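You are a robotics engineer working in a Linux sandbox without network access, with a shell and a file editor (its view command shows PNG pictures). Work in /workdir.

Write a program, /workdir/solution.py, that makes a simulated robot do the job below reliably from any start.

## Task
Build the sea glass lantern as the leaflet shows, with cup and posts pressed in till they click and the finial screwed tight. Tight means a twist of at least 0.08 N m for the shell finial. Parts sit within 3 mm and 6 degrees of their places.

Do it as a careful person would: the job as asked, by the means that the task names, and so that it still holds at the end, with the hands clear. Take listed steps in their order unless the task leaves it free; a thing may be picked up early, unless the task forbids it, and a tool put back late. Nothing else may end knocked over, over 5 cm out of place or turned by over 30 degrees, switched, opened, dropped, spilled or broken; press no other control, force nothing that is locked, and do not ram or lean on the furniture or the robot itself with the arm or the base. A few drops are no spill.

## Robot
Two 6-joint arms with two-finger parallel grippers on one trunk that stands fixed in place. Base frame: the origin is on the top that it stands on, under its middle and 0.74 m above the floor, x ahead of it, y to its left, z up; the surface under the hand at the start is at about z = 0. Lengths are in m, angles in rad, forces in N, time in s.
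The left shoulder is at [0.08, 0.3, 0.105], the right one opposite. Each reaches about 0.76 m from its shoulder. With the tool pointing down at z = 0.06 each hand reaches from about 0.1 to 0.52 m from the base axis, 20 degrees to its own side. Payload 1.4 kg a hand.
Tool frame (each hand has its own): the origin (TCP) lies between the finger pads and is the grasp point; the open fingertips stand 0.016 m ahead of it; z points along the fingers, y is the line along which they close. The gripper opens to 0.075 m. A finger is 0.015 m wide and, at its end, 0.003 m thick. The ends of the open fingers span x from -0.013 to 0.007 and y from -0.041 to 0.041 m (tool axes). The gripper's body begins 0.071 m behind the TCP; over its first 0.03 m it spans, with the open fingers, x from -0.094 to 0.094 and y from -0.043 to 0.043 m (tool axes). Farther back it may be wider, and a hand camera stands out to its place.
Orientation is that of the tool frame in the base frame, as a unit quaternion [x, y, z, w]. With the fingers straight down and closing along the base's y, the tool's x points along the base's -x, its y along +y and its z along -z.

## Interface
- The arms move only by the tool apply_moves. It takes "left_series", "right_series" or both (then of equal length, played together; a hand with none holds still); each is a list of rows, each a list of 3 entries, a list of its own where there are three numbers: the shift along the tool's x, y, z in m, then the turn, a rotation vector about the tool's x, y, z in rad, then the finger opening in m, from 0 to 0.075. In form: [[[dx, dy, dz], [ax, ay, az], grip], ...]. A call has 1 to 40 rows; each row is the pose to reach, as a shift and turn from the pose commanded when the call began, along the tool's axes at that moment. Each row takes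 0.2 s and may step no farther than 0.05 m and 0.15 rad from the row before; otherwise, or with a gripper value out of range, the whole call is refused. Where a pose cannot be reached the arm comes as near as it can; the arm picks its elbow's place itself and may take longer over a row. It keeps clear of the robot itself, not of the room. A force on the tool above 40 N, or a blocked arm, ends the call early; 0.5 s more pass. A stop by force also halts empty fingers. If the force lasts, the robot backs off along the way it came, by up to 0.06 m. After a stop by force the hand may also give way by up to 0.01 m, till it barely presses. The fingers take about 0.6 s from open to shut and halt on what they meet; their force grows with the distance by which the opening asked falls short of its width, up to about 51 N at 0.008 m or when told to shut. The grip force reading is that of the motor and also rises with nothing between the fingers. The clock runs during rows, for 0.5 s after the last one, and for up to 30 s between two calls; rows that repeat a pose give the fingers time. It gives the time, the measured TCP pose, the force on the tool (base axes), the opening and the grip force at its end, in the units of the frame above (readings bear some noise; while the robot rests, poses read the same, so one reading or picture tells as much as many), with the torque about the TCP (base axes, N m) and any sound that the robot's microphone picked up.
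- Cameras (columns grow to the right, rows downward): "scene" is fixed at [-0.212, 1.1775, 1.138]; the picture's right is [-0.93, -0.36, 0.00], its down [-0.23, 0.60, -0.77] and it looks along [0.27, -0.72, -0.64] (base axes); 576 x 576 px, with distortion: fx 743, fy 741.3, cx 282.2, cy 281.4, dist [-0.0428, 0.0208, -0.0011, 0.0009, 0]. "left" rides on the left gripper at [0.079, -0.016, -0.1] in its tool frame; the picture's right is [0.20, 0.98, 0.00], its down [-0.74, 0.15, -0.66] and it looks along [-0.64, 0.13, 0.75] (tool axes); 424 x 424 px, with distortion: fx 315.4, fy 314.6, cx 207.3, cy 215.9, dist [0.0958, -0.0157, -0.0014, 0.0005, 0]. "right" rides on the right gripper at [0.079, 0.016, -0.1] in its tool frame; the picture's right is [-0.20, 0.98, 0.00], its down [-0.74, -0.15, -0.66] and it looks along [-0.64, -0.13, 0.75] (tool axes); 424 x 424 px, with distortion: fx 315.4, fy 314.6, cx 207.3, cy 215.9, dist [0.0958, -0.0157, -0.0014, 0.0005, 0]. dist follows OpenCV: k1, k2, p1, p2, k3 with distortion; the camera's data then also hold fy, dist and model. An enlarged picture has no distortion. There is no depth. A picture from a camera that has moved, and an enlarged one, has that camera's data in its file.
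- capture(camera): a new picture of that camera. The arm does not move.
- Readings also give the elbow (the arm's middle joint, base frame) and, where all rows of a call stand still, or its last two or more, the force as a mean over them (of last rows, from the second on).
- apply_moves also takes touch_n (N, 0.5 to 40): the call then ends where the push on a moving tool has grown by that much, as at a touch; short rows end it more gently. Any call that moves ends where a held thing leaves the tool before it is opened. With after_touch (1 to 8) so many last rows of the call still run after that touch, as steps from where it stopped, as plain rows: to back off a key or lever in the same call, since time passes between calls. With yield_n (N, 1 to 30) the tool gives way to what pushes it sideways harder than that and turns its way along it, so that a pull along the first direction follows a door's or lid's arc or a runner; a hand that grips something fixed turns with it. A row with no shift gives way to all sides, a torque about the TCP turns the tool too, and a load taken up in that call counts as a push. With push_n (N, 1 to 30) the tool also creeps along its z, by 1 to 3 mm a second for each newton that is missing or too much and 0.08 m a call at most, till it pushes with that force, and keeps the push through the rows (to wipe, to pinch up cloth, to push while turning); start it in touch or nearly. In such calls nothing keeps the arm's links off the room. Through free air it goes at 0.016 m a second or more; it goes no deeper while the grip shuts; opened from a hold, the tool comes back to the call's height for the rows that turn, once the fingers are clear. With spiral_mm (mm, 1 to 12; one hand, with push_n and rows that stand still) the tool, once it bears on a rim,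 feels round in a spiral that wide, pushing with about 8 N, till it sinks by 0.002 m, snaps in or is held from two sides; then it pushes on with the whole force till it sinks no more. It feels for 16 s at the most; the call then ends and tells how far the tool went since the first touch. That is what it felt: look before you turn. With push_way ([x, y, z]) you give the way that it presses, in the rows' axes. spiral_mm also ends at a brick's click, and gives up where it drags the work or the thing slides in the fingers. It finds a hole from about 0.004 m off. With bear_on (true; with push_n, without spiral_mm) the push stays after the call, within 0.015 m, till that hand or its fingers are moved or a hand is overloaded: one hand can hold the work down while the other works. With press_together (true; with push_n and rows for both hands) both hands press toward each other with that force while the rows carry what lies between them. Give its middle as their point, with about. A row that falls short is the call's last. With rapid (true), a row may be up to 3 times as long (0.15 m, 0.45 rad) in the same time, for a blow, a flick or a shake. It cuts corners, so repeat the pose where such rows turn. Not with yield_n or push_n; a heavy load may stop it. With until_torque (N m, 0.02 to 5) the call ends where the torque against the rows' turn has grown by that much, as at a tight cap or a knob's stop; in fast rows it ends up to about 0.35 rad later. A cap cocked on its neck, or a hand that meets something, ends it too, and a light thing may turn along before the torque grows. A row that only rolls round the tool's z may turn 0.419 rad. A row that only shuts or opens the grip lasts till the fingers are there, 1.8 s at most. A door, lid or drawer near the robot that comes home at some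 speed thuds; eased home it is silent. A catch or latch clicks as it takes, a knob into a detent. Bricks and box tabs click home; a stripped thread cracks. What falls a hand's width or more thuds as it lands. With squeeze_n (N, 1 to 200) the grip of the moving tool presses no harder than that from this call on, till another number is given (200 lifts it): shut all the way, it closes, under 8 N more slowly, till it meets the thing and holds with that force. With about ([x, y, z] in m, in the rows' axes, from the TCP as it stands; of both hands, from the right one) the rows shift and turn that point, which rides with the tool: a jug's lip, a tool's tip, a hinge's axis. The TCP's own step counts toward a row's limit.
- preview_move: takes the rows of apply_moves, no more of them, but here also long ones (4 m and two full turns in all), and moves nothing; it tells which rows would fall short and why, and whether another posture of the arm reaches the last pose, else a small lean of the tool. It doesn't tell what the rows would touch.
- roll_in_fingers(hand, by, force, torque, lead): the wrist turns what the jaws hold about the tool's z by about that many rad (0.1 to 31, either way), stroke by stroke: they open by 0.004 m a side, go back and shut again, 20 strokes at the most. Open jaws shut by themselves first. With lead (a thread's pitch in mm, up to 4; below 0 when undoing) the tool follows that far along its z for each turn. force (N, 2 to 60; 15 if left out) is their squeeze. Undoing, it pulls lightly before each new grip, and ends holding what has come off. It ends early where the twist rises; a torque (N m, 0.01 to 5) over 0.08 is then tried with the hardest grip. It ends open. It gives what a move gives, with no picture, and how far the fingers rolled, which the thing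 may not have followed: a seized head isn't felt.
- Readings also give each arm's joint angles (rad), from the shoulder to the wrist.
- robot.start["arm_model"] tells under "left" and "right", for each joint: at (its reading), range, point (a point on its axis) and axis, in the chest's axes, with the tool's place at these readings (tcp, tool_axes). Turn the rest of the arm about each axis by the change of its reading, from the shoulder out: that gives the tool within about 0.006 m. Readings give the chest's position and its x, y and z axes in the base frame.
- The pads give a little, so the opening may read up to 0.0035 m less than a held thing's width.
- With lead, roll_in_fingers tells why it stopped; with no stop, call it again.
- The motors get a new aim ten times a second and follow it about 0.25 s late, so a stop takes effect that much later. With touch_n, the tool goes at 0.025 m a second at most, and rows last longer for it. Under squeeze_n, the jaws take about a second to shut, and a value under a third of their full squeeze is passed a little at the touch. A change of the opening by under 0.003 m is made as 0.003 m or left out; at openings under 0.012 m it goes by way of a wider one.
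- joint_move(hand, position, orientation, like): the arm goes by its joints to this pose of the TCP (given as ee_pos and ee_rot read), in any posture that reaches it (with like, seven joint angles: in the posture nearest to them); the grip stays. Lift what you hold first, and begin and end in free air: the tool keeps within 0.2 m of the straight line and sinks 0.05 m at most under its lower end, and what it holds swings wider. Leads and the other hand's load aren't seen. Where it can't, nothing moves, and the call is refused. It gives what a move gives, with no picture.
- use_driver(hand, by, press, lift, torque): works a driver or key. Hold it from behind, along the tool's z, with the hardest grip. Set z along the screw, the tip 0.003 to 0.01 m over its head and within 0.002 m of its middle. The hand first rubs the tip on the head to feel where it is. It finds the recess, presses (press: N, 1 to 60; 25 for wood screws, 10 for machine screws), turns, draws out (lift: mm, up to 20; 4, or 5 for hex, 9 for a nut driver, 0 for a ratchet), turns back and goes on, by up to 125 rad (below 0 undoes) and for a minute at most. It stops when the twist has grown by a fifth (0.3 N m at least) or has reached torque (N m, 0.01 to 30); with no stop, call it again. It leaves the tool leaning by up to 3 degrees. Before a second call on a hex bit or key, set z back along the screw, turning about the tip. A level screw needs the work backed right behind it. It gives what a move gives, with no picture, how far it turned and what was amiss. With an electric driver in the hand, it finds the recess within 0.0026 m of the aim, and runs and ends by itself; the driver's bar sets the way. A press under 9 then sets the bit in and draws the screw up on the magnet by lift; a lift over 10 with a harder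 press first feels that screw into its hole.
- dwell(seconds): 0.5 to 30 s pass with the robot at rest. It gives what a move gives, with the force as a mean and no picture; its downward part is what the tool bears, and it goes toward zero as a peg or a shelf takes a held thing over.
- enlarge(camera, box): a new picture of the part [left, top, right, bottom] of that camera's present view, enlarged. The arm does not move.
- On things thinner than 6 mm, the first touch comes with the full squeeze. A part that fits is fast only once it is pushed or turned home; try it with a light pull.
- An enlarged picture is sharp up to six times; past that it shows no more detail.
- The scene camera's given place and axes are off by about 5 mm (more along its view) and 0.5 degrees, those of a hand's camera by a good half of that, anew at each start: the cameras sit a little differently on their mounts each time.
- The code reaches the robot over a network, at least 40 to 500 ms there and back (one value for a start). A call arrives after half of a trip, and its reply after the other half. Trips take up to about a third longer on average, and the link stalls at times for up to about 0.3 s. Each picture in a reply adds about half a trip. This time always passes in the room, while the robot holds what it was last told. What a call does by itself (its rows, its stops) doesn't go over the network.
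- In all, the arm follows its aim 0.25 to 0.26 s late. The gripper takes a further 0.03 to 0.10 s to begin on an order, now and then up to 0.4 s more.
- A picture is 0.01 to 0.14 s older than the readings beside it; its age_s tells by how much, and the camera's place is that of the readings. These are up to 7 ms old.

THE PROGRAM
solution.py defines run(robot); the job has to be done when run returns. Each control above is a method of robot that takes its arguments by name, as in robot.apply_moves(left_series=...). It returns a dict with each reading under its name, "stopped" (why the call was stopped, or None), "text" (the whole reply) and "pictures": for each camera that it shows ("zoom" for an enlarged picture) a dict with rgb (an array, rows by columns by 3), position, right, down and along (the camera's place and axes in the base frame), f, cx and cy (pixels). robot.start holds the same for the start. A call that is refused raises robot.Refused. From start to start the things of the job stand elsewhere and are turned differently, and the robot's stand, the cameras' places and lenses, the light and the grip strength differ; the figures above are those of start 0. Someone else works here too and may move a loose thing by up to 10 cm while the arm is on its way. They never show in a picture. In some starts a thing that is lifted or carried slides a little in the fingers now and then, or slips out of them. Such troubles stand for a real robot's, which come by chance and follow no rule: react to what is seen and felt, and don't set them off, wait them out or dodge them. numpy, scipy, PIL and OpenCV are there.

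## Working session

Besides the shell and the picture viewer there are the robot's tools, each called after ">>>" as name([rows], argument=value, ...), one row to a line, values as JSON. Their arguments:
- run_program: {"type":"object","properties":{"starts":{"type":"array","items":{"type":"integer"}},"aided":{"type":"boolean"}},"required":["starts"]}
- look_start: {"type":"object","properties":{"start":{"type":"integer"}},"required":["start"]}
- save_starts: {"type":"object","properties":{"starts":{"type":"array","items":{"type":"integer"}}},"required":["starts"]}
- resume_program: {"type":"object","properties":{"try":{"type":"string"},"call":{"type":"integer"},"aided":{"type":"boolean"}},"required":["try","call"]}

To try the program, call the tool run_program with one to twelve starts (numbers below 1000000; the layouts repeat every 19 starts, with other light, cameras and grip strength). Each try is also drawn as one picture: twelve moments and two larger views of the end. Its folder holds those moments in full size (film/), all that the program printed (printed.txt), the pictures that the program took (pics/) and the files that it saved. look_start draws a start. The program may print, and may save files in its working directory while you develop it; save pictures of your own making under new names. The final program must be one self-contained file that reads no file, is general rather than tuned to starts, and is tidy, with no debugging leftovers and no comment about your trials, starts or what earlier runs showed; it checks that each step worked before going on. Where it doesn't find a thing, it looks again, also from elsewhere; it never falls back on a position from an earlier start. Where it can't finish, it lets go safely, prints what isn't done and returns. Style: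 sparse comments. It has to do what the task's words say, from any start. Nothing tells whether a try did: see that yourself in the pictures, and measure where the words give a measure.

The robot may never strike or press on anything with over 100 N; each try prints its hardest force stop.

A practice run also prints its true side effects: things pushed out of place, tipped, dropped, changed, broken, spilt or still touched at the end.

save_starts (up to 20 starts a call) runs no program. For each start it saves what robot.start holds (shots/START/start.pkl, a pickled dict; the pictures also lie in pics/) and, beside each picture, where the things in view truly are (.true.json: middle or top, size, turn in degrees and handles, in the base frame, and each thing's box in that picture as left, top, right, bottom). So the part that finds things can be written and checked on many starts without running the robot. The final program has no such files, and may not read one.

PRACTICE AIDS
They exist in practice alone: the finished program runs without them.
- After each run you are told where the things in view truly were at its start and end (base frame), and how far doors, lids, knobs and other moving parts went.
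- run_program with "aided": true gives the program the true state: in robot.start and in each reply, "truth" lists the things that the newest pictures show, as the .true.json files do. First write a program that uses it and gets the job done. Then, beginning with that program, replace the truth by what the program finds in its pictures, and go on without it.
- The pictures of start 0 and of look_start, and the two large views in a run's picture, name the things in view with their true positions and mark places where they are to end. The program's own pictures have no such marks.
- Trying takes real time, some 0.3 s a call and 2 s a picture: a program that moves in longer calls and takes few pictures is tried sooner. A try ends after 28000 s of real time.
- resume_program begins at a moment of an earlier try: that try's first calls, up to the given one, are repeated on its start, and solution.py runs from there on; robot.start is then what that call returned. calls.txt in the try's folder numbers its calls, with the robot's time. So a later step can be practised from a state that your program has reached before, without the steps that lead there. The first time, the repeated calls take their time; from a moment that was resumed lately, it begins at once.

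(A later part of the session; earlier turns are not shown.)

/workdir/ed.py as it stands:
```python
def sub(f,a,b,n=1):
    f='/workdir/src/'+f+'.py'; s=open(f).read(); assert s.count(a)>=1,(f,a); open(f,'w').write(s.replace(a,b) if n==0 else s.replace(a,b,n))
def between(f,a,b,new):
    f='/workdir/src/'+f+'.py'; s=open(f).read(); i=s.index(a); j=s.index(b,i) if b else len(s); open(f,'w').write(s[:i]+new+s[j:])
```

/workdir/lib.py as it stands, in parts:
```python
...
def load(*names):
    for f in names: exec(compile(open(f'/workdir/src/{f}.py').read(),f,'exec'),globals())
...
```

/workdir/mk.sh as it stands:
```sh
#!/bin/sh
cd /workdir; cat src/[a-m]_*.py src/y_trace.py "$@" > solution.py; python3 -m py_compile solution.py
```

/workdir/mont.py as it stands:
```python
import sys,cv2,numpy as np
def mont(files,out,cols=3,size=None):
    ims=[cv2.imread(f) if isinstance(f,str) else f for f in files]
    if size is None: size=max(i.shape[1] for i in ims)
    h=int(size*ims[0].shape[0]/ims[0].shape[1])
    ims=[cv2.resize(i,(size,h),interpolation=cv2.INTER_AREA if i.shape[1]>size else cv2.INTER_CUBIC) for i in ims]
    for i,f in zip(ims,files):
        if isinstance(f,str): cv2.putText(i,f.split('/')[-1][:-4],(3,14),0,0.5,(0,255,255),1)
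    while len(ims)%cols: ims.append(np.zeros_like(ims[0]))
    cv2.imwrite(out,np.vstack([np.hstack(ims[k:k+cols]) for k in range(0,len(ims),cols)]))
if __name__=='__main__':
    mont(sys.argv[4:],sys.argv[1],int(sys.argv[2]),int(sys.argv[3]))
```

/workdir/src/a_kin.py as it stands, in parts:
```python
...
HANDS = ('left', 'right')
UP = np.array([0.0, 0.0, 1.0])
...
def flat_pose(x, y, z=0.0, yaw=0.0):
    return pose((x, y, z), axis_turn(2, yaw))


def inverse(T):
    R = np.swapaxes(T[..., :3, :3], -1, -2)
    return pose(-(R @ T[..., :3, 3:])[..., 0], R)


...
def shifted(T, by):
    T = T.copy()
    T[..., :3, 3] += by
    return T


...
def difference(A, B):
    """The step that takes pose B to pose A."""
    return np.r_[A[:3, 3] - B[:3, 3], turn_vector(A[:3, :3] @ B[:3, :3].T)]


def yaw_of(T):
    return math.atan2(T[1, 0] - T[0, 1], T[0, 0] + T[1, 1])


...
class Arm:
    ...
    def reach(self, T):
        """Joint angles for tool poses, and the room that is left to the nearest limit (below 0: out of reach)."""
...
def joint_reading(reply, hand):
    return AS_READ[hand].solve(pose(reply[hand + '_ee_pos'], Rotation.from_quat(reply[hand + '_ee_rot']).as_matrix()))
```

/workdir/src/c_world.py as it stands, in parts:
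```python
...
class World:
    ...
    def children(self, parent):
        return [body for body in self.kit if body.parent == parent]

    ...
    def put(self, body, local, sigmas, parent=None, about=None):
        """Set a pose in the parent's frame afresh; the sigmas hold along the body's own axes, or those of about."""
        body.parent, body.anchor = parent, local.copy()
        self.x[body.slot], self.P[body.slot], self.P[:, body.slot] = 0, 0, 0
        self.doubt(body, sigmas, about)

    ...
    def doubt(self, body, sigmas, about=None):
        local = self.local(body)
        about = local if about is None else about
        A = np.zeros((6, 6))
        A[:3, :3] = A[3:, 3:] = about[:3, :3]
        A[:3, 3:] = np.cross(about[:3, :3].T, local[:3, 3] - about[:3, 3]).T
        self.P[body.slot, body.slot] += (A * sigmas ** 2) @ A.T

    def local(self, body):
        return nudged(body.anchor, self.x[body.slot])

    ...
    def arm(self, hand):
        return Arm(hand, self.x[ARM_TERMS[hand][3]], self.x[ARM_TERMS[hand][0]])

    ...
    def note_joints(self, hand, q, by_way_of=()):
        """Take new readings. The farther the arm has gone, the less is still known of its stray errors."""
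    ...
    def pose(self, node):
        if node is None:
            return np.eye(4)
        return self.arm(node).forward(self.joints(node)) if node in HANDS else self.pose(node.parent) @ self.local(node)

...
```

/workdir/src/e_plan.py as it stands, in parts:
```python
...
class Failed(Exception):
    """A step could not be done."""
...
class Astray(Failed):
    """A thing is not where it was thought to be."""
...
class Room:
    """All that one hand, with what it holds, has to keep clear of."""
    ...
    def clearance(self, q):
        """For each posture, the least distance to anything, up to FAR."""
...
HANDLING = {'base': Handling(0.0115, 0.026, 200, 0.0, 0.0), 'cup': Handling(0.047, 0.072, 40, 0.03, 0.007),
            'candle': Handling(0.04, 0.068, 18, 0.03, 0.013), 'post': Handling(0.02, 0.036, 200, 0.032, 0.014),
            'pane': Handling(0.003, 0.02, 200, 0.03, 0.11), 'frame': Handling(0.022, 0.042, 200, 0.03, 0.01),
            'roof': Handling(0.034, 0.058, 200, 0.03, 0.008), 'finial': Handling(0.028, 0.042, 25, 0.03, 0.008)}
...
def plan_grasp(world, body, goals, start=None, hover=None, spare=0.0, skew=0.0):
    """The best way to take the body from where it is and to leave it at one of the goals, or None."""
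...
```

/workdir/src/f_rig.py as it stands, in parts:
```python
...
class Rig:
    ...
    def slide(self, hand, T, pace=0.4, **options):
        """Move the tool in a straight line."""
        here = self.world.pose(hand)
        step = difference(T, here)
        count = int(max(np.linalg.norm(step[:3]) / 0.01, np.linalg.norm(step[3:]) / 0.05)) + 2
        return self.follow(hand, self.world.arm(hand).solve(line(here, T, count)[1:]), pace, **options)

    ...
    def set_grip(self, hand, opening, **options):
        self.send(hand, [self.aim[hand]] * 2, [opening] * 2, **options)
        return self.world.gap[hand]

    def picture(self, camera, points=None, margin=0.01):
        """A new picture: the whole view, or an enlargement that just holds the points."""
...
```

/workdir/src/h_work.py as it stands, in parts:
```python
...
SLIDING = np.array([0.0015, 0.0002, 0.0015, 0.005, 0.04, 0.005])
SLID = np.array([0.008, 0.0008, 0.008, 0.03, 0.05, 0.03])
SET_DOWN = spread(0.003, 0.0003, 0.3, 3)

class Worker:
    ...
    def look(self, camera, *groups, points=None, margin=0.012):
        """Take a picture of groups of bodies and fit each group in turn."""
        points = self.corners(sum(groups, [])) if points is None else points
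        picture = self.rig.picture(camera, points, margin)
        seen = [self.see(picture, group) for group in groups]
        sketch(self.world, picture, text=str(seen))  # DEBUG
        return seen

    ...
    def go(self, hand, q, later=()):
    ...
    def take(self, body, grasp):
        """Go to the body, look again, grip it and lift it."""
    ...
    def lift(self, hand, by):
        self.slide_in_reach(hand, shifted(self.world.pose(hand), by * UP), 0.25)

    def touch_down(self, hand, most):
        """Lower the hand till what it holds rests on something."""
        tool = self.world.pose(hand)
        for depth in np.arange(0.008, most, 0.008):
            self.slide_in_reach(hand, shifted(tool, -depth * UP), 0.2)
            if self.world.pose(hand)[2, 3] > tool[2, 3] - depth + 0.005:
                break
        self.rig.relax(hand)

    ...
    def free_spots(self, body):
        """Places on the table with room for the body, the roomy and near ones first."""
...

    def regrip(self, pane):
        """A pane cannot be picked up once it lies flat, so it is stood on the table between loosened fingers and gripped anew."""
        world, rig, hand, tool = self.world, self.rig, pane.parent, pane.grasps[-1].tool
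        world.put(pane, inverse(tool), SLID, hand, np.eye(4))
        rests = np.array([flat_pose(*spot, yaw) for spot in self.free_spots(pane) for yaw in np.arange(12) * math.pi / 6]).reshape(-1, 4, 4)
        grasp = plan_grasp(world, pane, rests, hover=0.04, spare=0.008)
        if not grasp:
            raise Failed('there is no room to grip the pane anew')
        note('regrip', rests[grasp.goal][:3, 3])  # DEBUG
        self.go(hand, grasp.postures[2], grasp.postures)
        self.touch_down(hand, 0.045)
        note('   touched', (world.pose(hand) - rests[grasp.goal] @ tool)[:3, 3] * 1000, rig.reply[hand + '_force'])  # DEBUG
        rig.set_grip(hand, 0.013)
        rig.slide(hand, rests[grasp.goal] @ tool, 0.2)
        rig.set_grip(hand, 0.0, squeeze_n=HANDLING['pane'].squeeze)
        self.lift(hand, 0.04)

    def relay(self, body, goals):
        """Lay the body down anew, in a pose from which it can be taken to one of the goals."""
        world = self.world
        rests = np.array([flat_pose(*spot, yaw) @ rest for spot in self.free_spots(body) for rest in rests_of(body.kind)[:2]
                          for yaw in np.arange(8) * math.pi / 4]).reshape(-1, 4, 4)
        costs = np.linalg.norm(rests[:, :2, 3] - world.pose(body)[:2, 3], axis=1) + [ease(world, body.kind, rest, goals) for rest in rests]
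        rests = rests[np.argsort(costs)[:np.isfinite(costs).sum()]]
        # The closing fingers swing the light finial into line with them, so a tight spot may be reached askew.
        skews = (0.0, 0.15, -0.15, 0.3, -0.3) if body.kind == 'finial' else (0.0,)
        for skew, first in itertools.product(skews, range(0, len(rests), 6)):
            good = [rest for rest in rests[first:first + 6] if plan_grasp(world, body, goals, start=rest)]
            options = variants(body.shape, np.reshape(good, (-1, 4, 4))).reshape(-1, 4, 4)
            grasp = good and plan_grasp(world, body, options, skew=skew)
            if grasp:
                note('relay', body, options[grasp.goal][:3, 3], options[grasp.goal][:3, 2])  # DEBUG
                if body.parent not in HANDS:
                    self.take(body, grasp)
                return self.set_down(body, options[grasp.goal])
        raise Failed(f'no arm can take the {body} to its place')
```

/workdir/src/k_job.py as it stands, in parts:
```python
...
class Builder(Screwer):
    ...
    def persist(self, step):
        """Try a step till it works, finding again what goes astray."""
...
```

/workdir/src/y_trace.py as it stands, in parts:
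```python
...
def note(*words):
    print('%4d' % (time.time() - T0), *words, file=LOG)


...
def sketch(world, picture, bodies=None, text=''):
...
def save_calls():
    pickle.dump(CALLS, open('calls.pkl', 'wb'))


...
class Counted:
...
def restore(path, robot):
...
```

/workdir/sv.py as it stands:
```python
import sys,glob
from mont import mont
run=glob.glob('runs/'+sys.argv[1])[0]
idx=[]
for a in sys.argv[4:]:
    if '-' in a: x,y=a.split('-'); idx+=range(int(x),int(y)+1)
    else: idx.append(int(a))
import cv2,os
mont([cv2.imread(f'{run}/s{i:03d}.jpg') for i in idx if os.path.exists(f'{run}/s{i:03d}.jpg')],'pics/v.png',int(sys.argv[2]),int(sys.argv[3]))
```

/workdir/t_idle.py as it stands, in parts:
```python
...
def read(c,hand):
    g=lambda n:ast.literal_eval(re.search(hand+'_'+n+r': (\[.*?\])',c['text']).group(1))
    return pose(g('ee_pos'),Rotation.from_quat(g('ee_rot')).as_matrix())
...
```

```bash
cd /workdir && python3 - <<'E'
from ed import sub,between
import re
s=open('src/h_work.py').read()
a=s.index('    def regrip(self, pane):'); b=s.index('    def relay(self, body, goals):')
s=s[:a]+'''    def check_hold(self, pane):
        """See that a lifted pane has not slid far in the fingers."""
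        world = self.world
        world.doubt(pane, SLID, np.eye(4))
        seen = self.look(pane.parent, [pane])[0]
        note('   hold', seen, difference(world.local(pane) @ pane.grasps[-1].tool, np.eye(4)) * 1000, world.gap[pane.parent])  # DEBUG
        if seen is False or np.linalg.norm((world.local(pane) @ pane.grasps[-1].tool)[:3, 3]) > 0.015:
            raise Astray(pane)

    def regrip(self, pane):
        """A pane cannot be picked up once it lies flat, so it is stood on the table and the fingers slide down along it."""
        world, rig, hand, tool = self.world, self.rig, pane.parent, pane.grasps[-1].tool
        self.lift(hand, 0.02)
        tools = np.array([flat_pose(*spot, yaw) @ tool for spot in self.free_spots(pane) for yaw in np.arange(12) * math.pi / 6])
        grasp = plan_grasp(world, pane, tools.reshape(-1, 4, 4) @ world.local(pane), hover=0.055, spare=0.008)
        if not grasp:
            raise Failed('there is no room to grip the pane anew')
        note('regrip', tools[grasp.goal][:3, 3])  # DEBUG
        self.go(hand, grasp.postures[2], grasp.postures)
        self.touch_down(hand, 0.06)
        note('   touched', (world.pose(hand) - tools[grasp.goal])[:3, 3] * 1000, rig.reply[hand + '_force'], world.gap[hand])  # DEBUG
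        self.look(hand, [pane]), self.look('scene', [pane])  # DEBUG
        rig.set_grip(hand, 0.0, squeeze_n=3)
        note('   eased', rig.reply[hand + '_grasp_force'], world.gap[hand])  # DEBUG
        rig.slide(hand, shifted(tools[grasp.goal], -0.002 * UP), 0.15)
        note('   slid', (world.pose(hand) - tools[grasp.goal])[:3, 3] * 1000, rig.reply[hand + '_force'], rig.reply[hand + '_grasp_force'], world.gap[hand])  # DEBUG
        rig.set_grip(hand, 0.0, squeeze_n=HANDLING['pane'].squeeze)
        world.put(pane, inverse(tool), SLIDING, hand, np.eye(4))
        self.look(hand, [pane]), self.look('scene', [pane])  # DEBUG
        self.lift(hand, 0.04)

'''+s[b:]
open('src/h_work.py','w').write(s)
sub('i_build',"""            self.take(body, grasp)
        # Panes slide""","""            self.take(body, grasp)
        if body.kind == 'pane':
            self.check_hold(body)
        # Panes slide""")
E
grep -n apply_moves runs/035_start88/calls.txt | sed -n 284p; cat src/x_drop.py | head -30
cat > src/x_slid.py <<'E'


def run(robot):
    robot = Counted(robot)
    b = restore('/workdir/runs/035_start88/ck_trouble470.pkl', robot)
    C = pickle.load(open('/workdir/runs/035_start88/calls.pkl', 'rb'))[:284]
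    w, rig = b.world, b.rig
    rig.reply = robot.start
    for hand in HANDS:
        rig.aim[hand] = [c for c in C if c['hand'] == hand][-1]['aim']
        w.note_joints(hand, joint_reading(robot.start, hand))
    pane = w.children('right')[0]
    w.put(pane, inverse(pane.grasps[-1].tool), SLIDING, 'right', np.eye(4))
    try:
        for _ in range(2):
            b.persist(b.next_step)
    except Exception:
        note(__import__('traceback').format_exc())
    save_calls()
E
./mk.sh src/x_slid.py
```

```text
457:457 759.7 s apply_moves


DROP = dict(kinds=('cup', 'candle', 'roof'), left=1)
_fetch = Fitter.fetch


def dropping_fetch(self, body):
    seat = _fetch(self, body)
    if body.kind in self.to_drop:
        self.to_drop.remove(body.kind)
        hand, w = body.parent, self.world
        for _ in range(30):
            a, r = self.rng.uniform(0, 2 * math.pi), self.rng.uniform(0.01, 0.06 if body.kind == 'roof' else 0.09)
            T = shifted(w.pose(hand), (r * math.cos(a), r * math.sin(a), 0.008))
            q, room = w.arm(hand).reach(T)
            if room > 0 and Room(w, hand).clearance(q)[0] > 0.005:
                break
        self.rig.slide(hand, T)
        note('DROP', body, 'offset', self.offset(body, seat)[:3] * 1000)
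        self.rig.set_grip(hand, HANDLING[body.kind].width + 0.008)
        self.rig.slide(hand, shifted(T, 0.015 * UP))
        sketch(w, self.rig.picture('scene', self.corners([self.base]), 0.09), [], 'dropped')
        note('DROPPED', len(PICS) - 1)
        self.rig.set_grip(hand, 0.0)
    return seat


Fitter.fetch = dropping_fetch
```

>>> resume_program(try="035_start88", call=457)

```text
start 88: the program ran to its end; ended at 937 s after 106 calls; force stops 0; side effects: ln pane2 is still touched; picture: runs/036_start88/film.png
truly, at the start (base frame, m): lantern base middle [0.381, -0.127, 0.017], turned 169.0 degrees; sea glass pane middle [0.448, -0.296, 0.057], turned -17.0 degrees; sea glass pane middle [0.425, -0.373, 0.057], turned -17.0 degrees; sea glass pane middle [0.436, -0.335, 0.057], turned -17.0 degrees; sea glass pane middle [0.414, -0.411, 0.057], turned -17.0 degrees; votive candle middle [0.546, 0.243, 0.025], turned -154.0 degrees; top frame middle [0.261, 0.264, 0.006], turned -137.0 degrees; lantern roof middle [0.192, -0.197, 0.03], turned 81.0 degrees; corner post middle [0.404, 0.284, 0.07], turned -92.0 degrees; corner post middle [0.403, 0.234, 0.07], turned -92.0 degrees; corner post middle [0.401, 0.184, 0.07], turned -92.0 degrees; candle cup middle [0.203, -0.01, 0.012], turned -116.0 degrees; shell finial middle [0.296, -0.374, 0.014], turned 127.0 degrees; pane block middle [0.431, -0.354, 0.013], turned -107.0 degrees; post block middle [0.402, 0.209, 0.014], turned -92.0 degrees; thumb nut middle [0.545, 0.51, 0.008], turned 90.0 degrees
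truly, at the end (base frame, m): lantern base middle [0.327, -0.047, 0.017], turned 178.0 degrees; sea glass pane middle [0.326, -0.095, 0.075], turned -2.0 degrees; sea glass pane middle [0.207, 0.069, 0.095], turned 60.0 degrees; sea glass pane middle [0.414, -0.411, 0.057], turned -17.0 degrees; votive candle middle [0.326, -0.048, 0.062], turned 126.0 degrees; top frame middle [0.261, 0.264, 0.006], turned -137.0 degrees; lantern roof middle [0.192, -0.197, 0.03], turned 81.0 degrees; corner post middle [0.28, 0.002, 0.074], turned 178.0 degrees; corner post middle [0.277, -0.094, 0.074], turned 178.0 degrees; corner post middle [0.376, -0.001, 0.074], turned -92.0 degrees; shell finial middle [0.296, -0.374, 0.014], turned 127.0 degrees; post block middle [0.402, 0.209, 0.014], turned -92.0 degrees; lantern leaflet middle [0.619, -0.09, 0.133], turned -90.0 degrees; thumb nut middle [0.545, 0.51, 0.008], turned 90.0 degrees
```

```bash
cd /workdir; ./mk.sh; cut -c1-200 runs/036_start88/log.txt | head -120
```

```text
 740    see 0 right pane 0.47 n134 s34 NO
 741    again pane 1.00 n106 s4 True
 741    hold True [  15.03    0.09   26.33   -0.23 -108.      2.83] 0.0018
 741 TROUBLE the pane was not where it should be
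 741 CHECKPOINT trouble471 call 471
 741 RECOVER pane right [ 0.44 -0.34  0.02]
 744 regrip [0.18 0.02 0.08]
 761    touched [-2.45  0.67 32.62] [0.5, 2.3, 1.0] 0.002
 762    see 1 right pane 0.91 n147 s18 OK
 765    eased 6.4 0.0026
 769    slid [ 9.41 19.35 24.56] [-1.6, -1.6, 8.7] 5.3 0.0028
 772    see 3 right pane 0.76 n127 s35 NO
 772    again pane 1.00 n112 s2 True
 779    see 5 right pane 1.00 n122 s0 OK
 779    hold True [ 14.51   0.03  14.53   0.19 291.01  -2.01] 0.002
 779 TROUBLE the pane was not where it should be
 779 CHECKPOINT trouble486 call 486
 779 RECOVER pane right [0.18 0.03 0.04]
 783 regrip [0.18 0.02 0.08]
 797    touched [ 0.17  0.69 27.65] [0.8, -1.0, -1.2] 0.002
 798    see 6 right pane 1.00 n122 s0 OK
 801    eased 6.7 0.0028
 805    slid [ 9.67 20.31 21.92] [0.4, -0.7, 5.6] 5.5 0.0028
 807    see 8 right pane 0.38 n141 s28 NO
 810    again pane 0.46 n140 s9 False
 820    see 10 right pane 0.58 n161 s45 NO
 823    again pane 0.64 n146 s12 False
 823    hold False [0. 0. 0. 0. 0. 0.] 0.002
 823 TROUBLE the pane was not where it should be
 823 CHECKPOINT trouble502 call 502
 823 RECOVER pane right [0.19 0.05 0.06]
 829 regrip [0.19 0.05 0.08]
 849    touched [ 0.56 -0.28 19.97] [-0.2, 1.3, -1.0] 0.002
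 849    see 11 right pane 0.50 n149 s35 NO
 852    again pane 0.46 n142 s52 False
 859    eased 7.4 0.0028
 864    slid [ 6.64 11.58 11.84] [1.3, 0.5, 4.9] 6.0 0.0028
 866    see 13 right pane 0.30 n141 s27 NO
 869    again pane 0.54 n158 s32 False
 874    see 14 scene pane 0.00 n38 s0 NO
 875    again pane 0.19 n32 s17 False
 879    see 15 right pane 0.38 n154 s4 NO
 881    again pane 0.44 n155 s18 False
 881    hold False [0. 0. 0. 0. 0. 0.] 0.002
 881 TROUBLE the pane was not where it should be
 881 CHECKPOINT trouble519 call 519
 881 RECOVER pane right [0.2  0.06 0.05]
 887 regrip [0.14 0.19 0.08]
 911    touched [0.45 1.25 7.76] [-1.7, -5.6, -2.0] 0.002
 911    see 16 right pane 0.42 n142 s136 NO
 914    again pane 0.47 n134 s19 False
 920    see 17 scene pane 0.00 n0 s11 NO
 920    again pane 0.00 n0 s11 False
 922    eased 7.0 0.0028
 925    slid [1.24 3.14 6.54] [-0.1, 1.4, 2.5] 5.6 0.0028
 928    see 18 right pane 0.34 n139 s22 NO
 930    again pane 0.47 n128 s27 False
 936    see 19 scene pane 0.01 n73 s2 NO
 937    again pane 0.01 n73 s2 False
 942    see 20 right pane 0.47 n178 s67 NO
 945    again pane 0.61 n120 s27 False
 945    hold False [0. 0. 0. 0. 0. 0.] 0.002
 945 TROUBLE the pane was not where it should be
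 945 CHECKPOINT trouble538 call 538
 945 RECOVER pane right [0.14 0.18 0.04]
 951 regrip [0.22 0.1  0.08]
 976    touched [ 1.1  -0.76  4.94] [-0.8, 0.3, 0.0] 0.002
 976    see 21 right pane 0.38 n154 s5 NO
 979    again pane 0.34 n161 s19 False
 985    see 22 scene pane 0.30 n87 s24 NO
 987    again pane 0.51 n97 s31 False
 992    eased 7.1 0.0028
 995    slid [3.12 3.92 1.66] [1.1, 2.3, 2.6] 5.2 0.0028
 998    see 23 right pane 0.31 n147 s43 NO
1001    again pane 0.36 n165 s27 False
1007    see 24 scene pane 0.04 n134 s5 NO
1010    again pane 0.57 n94 s32 False
1019    see 25 right pane 0.38 n143 s5 NO
1022    again pane 0.39 n160 s22 False
1022    hold False [0. 0. 0. 0. 0. 0.] 0.002
1022 TROUBLE the pane was not where it should be
1022 CHECKPOINT trouble557 call 557
1022 RECOVER pane right [0.22 0.1  0.04]
1031 regrip [0.23 0.11 0.08]
1055    touched [ 0.69 -0.95  0.27] [-0.8, 0.1, -1.2] 0.002
1056    see 26 right pane 0.32 n164 s14 NO
1059    again pane 0.38 n162 s26 False
1065    see 27 scene pane 0.51 n93 s29 NO
1068    again pane 0.57 n90 s34 False
1074    eased 6.8 0.0028
1076    slid [ 0.56 -0.56  0.07] [-0.1, -1.2, 1.8] 6.5 0.0028
1079    see 28 right pane 0.31 n149 s52 NO
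1081    again pane 0.37 n162 s25 False
1087    see 29 scene pane 0.05 n130 s10 NO
1089    again pane 0.47 n89 s35 False
1098    see 30 right pane 0.49 n152 s16 NO
1101    again pane 0.35 n159 s25 False
1101    hold False [0. 0. 0. 0. 0. 0.] 0.002
1101 TROUBLE the pane was not where it should be
1101 CHECKPOINT trouble576 call 576
1101 Traceback (most recent call last):
  File "solution.py", line 2569, in run
    b.persist(b.next_step)
    ~~~~~~~~~^^^^^^^^^^^^^
  File "solution.py", line 2410, in persist
    return step()
  File "solution.py", line 2431, in next_step
    self.seat(part)
    ~~~~~~~~~^^^^^^
  File "solution.py", line 2153, in seat
    seat = self.fetch(body)
  File "solution.py", line 2116, in fetch
    self.check_hold(body)
    ~~~~~~~~~~~~~~~^^^^^^
  File "solution.py", line 1707, in check_hold
    raise Astray(pane)
<run_path>.Astray: the pane was not where it should be
```

```bash
cd /workdir && python3 sv.py 036_start88 4 400 0 1 2 3 4 5 6 7 8 9 10 14
```

```text
(no output)
```

View /workdir/pics/v.png

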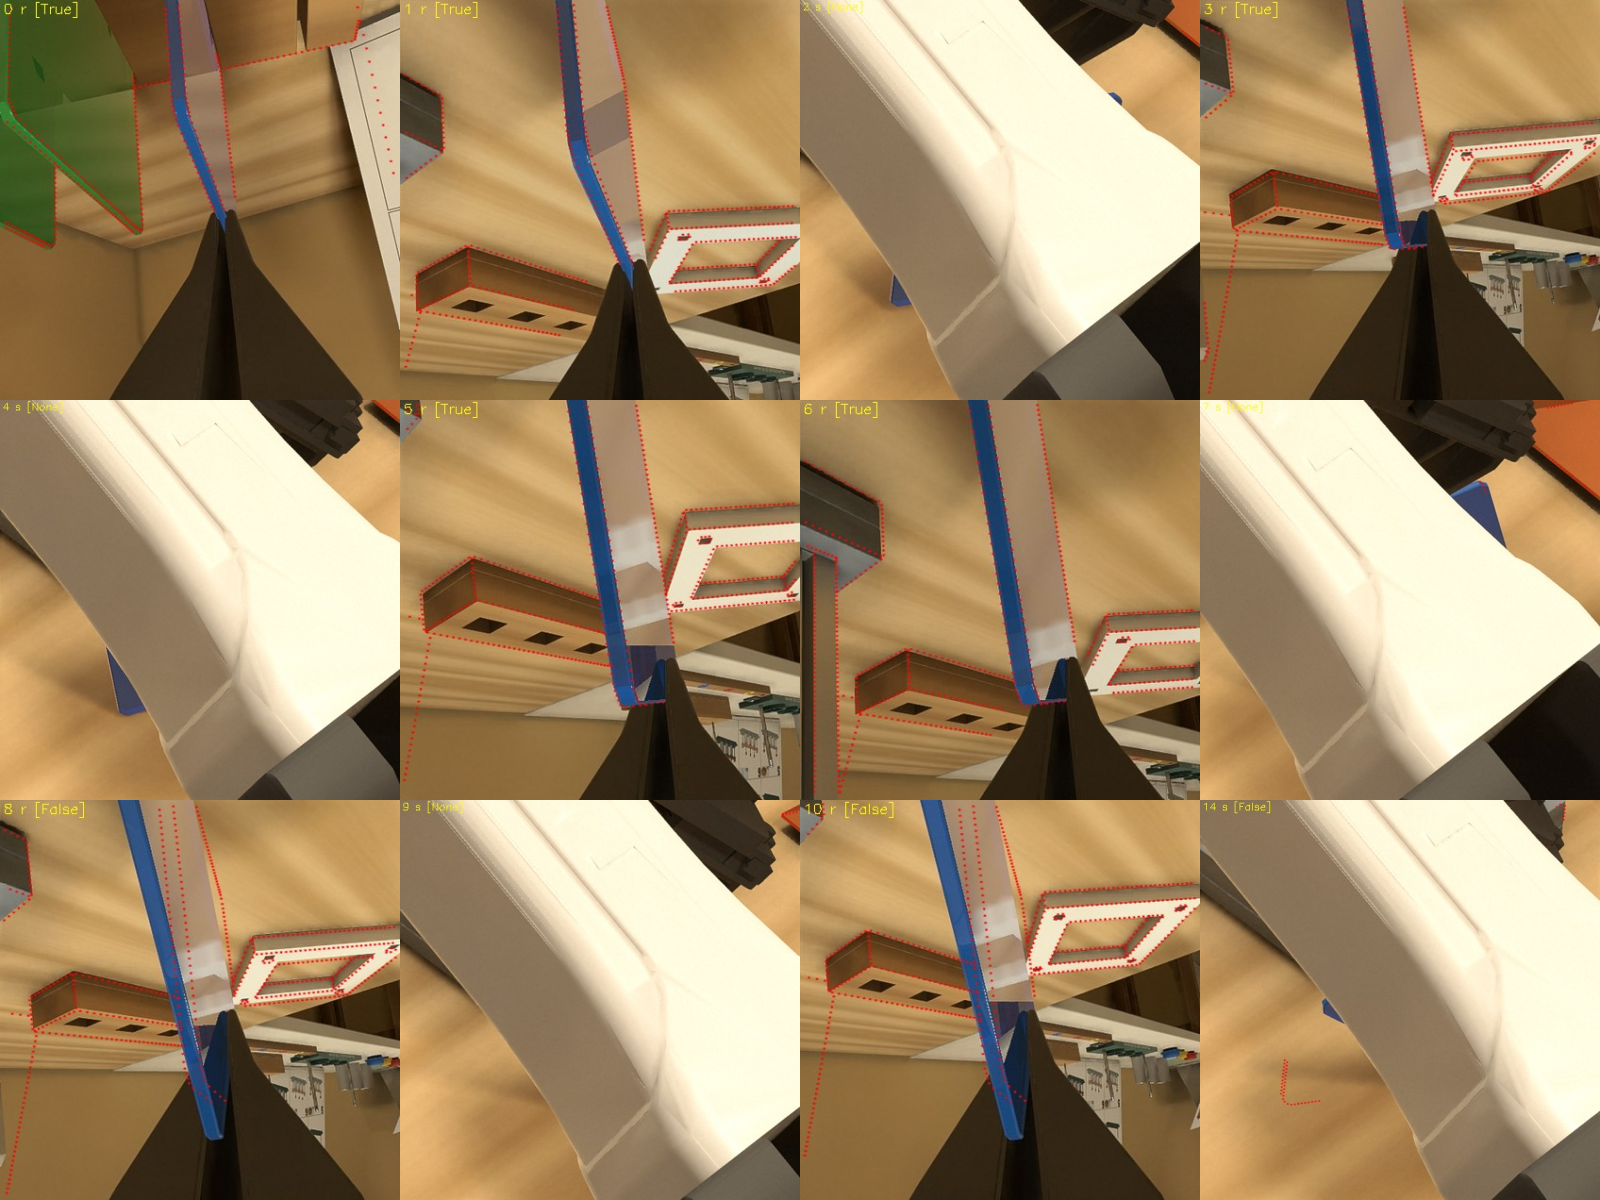

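```bash
cd /workdir && python3 - <<'E'
from ed import sub,between
s=open('src/h_work.py').read()
a=s.index('    def regrip(self, pane):'); b=s.index('    def relay(self, body, goals):')
s=s[:a]+'''    def regrip(self, pane):
        """A pane cannot be picked up once it lies flat, so it is stood on the table between loosened fingers and gripped anew."""
        world, rig, hand, tool = self.world, self.rig, pane.parent, pane.grasps[-1].tool
        self.lift(hand, 0.02)
        rests = np.array([flat_pose(*spot, yaw) for spot in self.free_spots(pane) for yaw in np.arange(12) * math.pi / 6]).reshape(-1, 4, 4)
        q, room = world.arm(hand).reach(rests @ tool)
        rests = rests[(room > 0.1) & (Room(world, hand, LOOSE, [pane], ()).clearance(q) > 0.015)]
        grasp = plan_grasp(world, pane, rests, hover=0.04, spare=0.008)
        if not grasp:
            raise Failed('there is no room to grip the pane anew')
        note('regrip', rests[grasp.goal][:3, 3])  # DEBUG
        self.go(hand, grasp.postures[2], grasp.postures)
        self.touch_down(hand, 0.052)
        T = world.pose(pane)
        note('   touched', difference(T, rests[grasp.goal]) * 1000, rig.reply[hand + '_force'], world.gap[hand])  # DEBUG
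        rig.set_grip(hand, LOOSE)
        sketch(world, rig.picture(hand))  # DEBUG
        rig.slide(hand, flat_pose(*T[:2, 3], 0, yaw_of(T)) @ tool, 0.15)
        sketch(world, rig.picture(hand))  # DEBUG
        rig.set_grip(hand, 0.0)
        world.put(pane, inverse(tool), SLIDING, hand, np.eye(4))
        self.lift(hand, 0.04)

'''+s[b:]
s=s.replace("SET_DOWN =","LOOSE = 0.013\nSET_DOWN =",1).replace("np.arange(0.008, most, 0.008)","np.arange(0.006, most, 0.006)")
open('src/h_work.py','w').write(s)
E
./mk.sh src/x_slid.py
```

```text
(no output)
```

>>> resume_program(try="035_start88", call=457)

```text
start 88: the program ran to its end; ended at 876 s after 82 calls; force stops 0; side effects: none; picture: runs/037_start88/film.png
truly, at the start (base frame, m): lantern base middle [0.381, -0.127, 0.017], turned 169.0 degrees; sea glass pane middle [0.448, -0.296, 0.057], turned -17.0 degrees; sea glass pane middle [0.425, -0.373, 0.057], turned -17.0 degrees; sea glass pane middle [0.436, -0.335, 0.057], turned -17.0 degrees; sea glass pane middle [0.414, -0.411, 0.057], turned -17.0 degrees; votive candle middle [0.546, 0.243, 0.025], turned -154.0 degrees; top frame middle [0.261, 0.264, 0.006], turned -137.0 degrees; lantern roof middle [0.192, -0.197, 0.03], turned 81.0 degrees; corner post middle [0.404, 0.284, 0.07], turned -92.0 degrees; corner post middle [0.403, 0.234, 0.07], turned -92.0 degrees; corner post middle [0.401, 0.184, 0.07], turned -92.0 degrees; candle cup middle [0.203, -0.01, 0.012], turned -116.0 degrees; shell finial middle [0.296, -0.374, 0.014], turned 127.0 degrees; pane block middle [0.431, -0.354, 0.013], turned -107.0 degrees; post block middle [0.402, 0.209, 0.014], turned -92.0 degrees; thumb nut middle [0.545, 0.51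, 0.008], turned 90.0 degrees
truly, at the end (base frame, m): lantern base middle [0.327, -0.047, 0.017], turned 178.0 degrees; sea glass pane middle [0.326, -0.095, 0.075], turned -2.0 degrees; sea glass pane middle [0.425, -0.373, 0.057], turned -17.0 degrees; sea glass pane middle [0.328, 0.001, 0.075], turned -2.0 degrees; sea glass pane middle [0.279, -0.046, 0.075], turned 88.0 degrees; votive candle middle [0.326, -0.048, 0.062], turned 126.0 degrees; top frame middle [0.261, 0.264, 0.006], turned -137.0 degrees; lantern roof middle [0.192, -0.197, 0.03], turned 81.0 degrees; corner post middle [0.28, 0.002, 0.074], turned 178.0 degrees; corner post middle [0.277, -0.094, 0.074], turned 178.0 degrees; corner post middle [0.376, -0.001, 0.074], turned -92.0 degrees; corner post middle [0.373, -0.097, 0.074], turned -1.0 degrees; shell finial middle [0.296, -0.374, 0.014], turned 127.0 degrees; post block middle [0.402, 0.209, 0.014], turned -92.0 degrees; lantern leaflet middle [0.619, -0.09, 0.133], turned -90.0 degrees; pane block middle [0.431, -0.354, 0.013], turned -107.0 degrees
```

```bash
cd /workdir && ./mk.sh; cut -c1-200 runs/037_start88/log.txt | head -90;  python3 sv.py 037_start88 4 400 0-7
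```

```text
   3    see 0 right pane 0.49 n126 s36 NO
   3    again pane 1.00 n108 s4 True
   3    hold True [  14.94    0.09   26.36   -0.03 -109.76    2.41] 0.0018
   3 TROUBLE the pane was not where it should be
   3 CHECKPOINT trouble471 call 471
   3 RECOVER pane right [ 0.44 -0.34  0.02]
   6 regrip [0.18 0.02 0.  ]
  24    touched [ -4.36  -3.83   0.79 -17.22   8.78   7.99] [-0.3, -2.3, -1.5] 0.0018
  34    see 3 right pane 1.00 n131 s2 OK
  34    hold True [ 5.68  0.04  4.02  3.01 66.85 -2.8 ] 0.0022
  34    hover [ 0.98  0.37  0.91  1.46 -0.57 -0.9 ] tilt 40 [0.15 0.13 0.1  0.07]
  40    see 4 right base 0.92 n134 s1 OK
  40    see 4 right pane 1.00 n116 s0 OK
  40    sight right [True, True] [ -0.73   1.62 142.17   7.2    9.91   1.36] +-1.55
  48    see 5 right base 0.93 n28 s1 OK
  48    see 5 right pane 1.00 n123 s1 OK
  48    sight right [True, True] [ -0.18   1.6  142.22   8.64   6.7   -0.12] +-0.93
  49    see 6 scene base 0.78 n719 s2 OK
  49    see 6 scene pane 0.95 n215 s4 OK
  49    sight scene [True, True] [ -0.59   1.65 142.72  10.02   9.    -2.28] +-0.25
  50    see 7 left base 0.96 n991 s3 OK
  50    see 7 left pane 1.00 n113 s6 OK
  50    sight left [True, True] [ -0.27   1.41 142.5   10.8    9.2   -0.4 ] +-0.17
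  56    see 8 right base 0.95 n164 s0 OK
  56    see 8 right pane 0.98 n121 s1 OK
  56    sight right [True, True] [ -0.65  -0.84 112.67  -7.88   0.53  -0.65] +-0.58
  57    see 9 scene base 0.75 n654 s1 OK
  57    see 9 scene pane 0.83 n241 s2 NO
  59    again pane 0.68 n223 s32 False
  59    sight scene [True, False] [ -0.66  -0.84 112.68  -7.92   0.41  -0.67] +-0.58
  63    see 10 left base 0.97 n969 s2 OK
  63    see 10 left pane 1.00 n157 s2 OK
  63    sight left [True, True] [ -0.86  -0.97 112.99  -8.08   0.24   1.86] +-0.14
  68    aimed [  0.2    0.47 112.4    3.49  -0.37  -0.83]
  69    down to 108.0 [ -0.11  -0.98 105.32  -6.46   3.97  -2.6 ] [2.3, 3.2, 2.3]
  70    down to 103.0 [ -0.25  -0.67 101.17 -11.31   3.82  -0.37] [1.9, 3.9, 2.1]
  72    down to 98.0 [-0.21 -0.38 98.25  0.63 -0.86  0.09] [2.2, 4.4, 2.4]
  74    down to 93.0 [ 1.41 -0.18 92.93  1.29 -0.84 -1.93] [1.3, 4.4, 3.6]
  75    down to 88.0 [-0.04  0.08 87.35  1.83  0.67 -3.39] [3.1, 3.7, 2.2]
  79    down to 65.5 [-0.1   0.06 63.05 -8.05  9.57 -2.25] [2.5, 3.6, 1.2]
  82    down to 43.7 [-0.25  0.11 41.51 -9.06  3.05  3.69] [2.2, 2.7, 2.3]
  85    down to 21.8 [ 0.35 -0.18 20.2  -4.43  2.16 -5.43] [2.0, 3.4, 1.1]
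  89    down to 0.0 [ 0.22  0.87  1.08 -1.82 -0.02 -4.59] [2.5, 3.5, 2.9]
  91    seated [ 0.53  0.97  1.05  9.95 -6.23  2.15] [0.9, 3.4, 3.4]
  95    see 11 right base 0.97 n1094 s6 OK
  95    see 11 right pane 0.98 n58 s0 OK
  96    see 12 scene base 0.68 n674 s6 NO
  96    again base 0.68 n673 s5 False
  96    see 12 scene pane 0.32 n96 s5 NO
  96    verify [-0.01  0.01 -0.67 -1.52 -0.02 -0.56]
  96 take pane right tilt 31 [-0.32  0.08  1.94  0.6   0.01  0.02] 
  99    see 13 right pane block 0.98 n324 s3 OK
 101    see 14 right pane block 0.99 n362 s2 OK
 104    miss [ 0.82 -0.06  1.54 -2.67  1.05  0.24] gap 2.2 52.1
 108    see 15 right pane 1.00 n144 s0 OK
 108    hold True [-1.21  0.04 -2.46  0.81 -1.24 -1.53] 0.0022
 108    hover [0.76 0.09 1.26 1.4  0.37 0.69] tilt 31 [0.2  0.18 0.15 0.13]
 114    see 16 right base 0.98 n242 s6 OK
 114    see 16 right pane 0.98 n123 s0 OK
 114    sight right [True, True] [  0.13  -1.83 141.13 -11.47   1.68  -8.53] +-1.39
 116    see 17 scene base 0.94 n1158 s3 OK
 116    see 17 scene pane 0.97 n211 s7 OK
 116    sight scene [True, True] [  0.18  -1.79 141.96  -2.98  -1.65  -0.45] +-0.29
 117    see 18 left base 0.98 n607 s1 OK
 117    see 18 left pane 1.00 n157 s15 OK
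 117    sight left [True, True] [  0.43  -2.25 141.66  -2.06   0.6   -4.84] +-0.20
 122    see 19 right base 0.94 n336 s1 OK
 122    see 19 right pane 1.00 n153 s1 OK
 122    sight right [True, True] [ -1.15  -0.27 112.71  -2.24   2.74   1.87] +-0.33
 123    see 20 scene base 0.93 n1153 s2 OK
 124    see 20 scene pane 1.00 n233 s6 OK
 124    sight scene [True, True] [ -1.09  -0.44 112.66  -3.4    1.57   5.76] +-0.17
 125    see 21 left base 0.98 n667 s3 OK
 125    see 21 left pane 0.99 n181 s4 OK
 125    sight left [True, True] [ -1.14  -0.44 112.73  -3.36   2.19   3.44] +-0.15
 131    aimed [  0.4   -0.86 111.43  -1.48  -0.65   2.17]
 132    down to 108.0 [  0.13  -0.18 109.43   1.94  -1.39  -3.58] [2.6, 1.2, 0.6]
 134    down to 103.0 [  0.47   0.17 103.28  -2.08  -1.44   3.5 ] [2.2, 1.3, 2.1]
 136    down to 98.0 [-0.18 -0.39 97.   -1.99 -1.73  1.7 ] [3.1, 2.3, 1.7]
 138    down to 93.0 [-0.33  0.14 92.48 -0.63  1.71 -1.28] [1.8, 2.2, 2.4]
 140    down to 88.0 [ 0.06  0.07 88.46  1.99  1.58  0.03] [2.3, 1.8, 2.3]
 144    down to 66.3 [ 0.6   0.4  65.12 -5.92  0.29  2.01] [3.5, 1.4, 2.0]
 147    down to 44.2 [ 0.59 -0.35 43.62 -5.64  2.84 -2.77] [1.8, 2.3, 1.3]
 150    down to 22.1 [-0.    0.56 22.5  -3.89  2.75 -1.97] [3.0, 1.5, 1.3]
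 153    down to 0.0 [ 0.27 -0.18  1.05  1.67 -0.24  3.39] [0.1, 1.0, 1.5]
 156    seated [ 0.28  0.03  0.83  4.03 -1.51  1.85] [0.7, -0.6, 5.0]
 160    see 22 right base 0.98 n943 s7 OK
 160    see 22 right pane 1.00 n68 s0 OK
 162    see 23 scene base 0.95 n1097 s10 OK
 162    see 23 scene pane 0.99 n138 s0 OK
```

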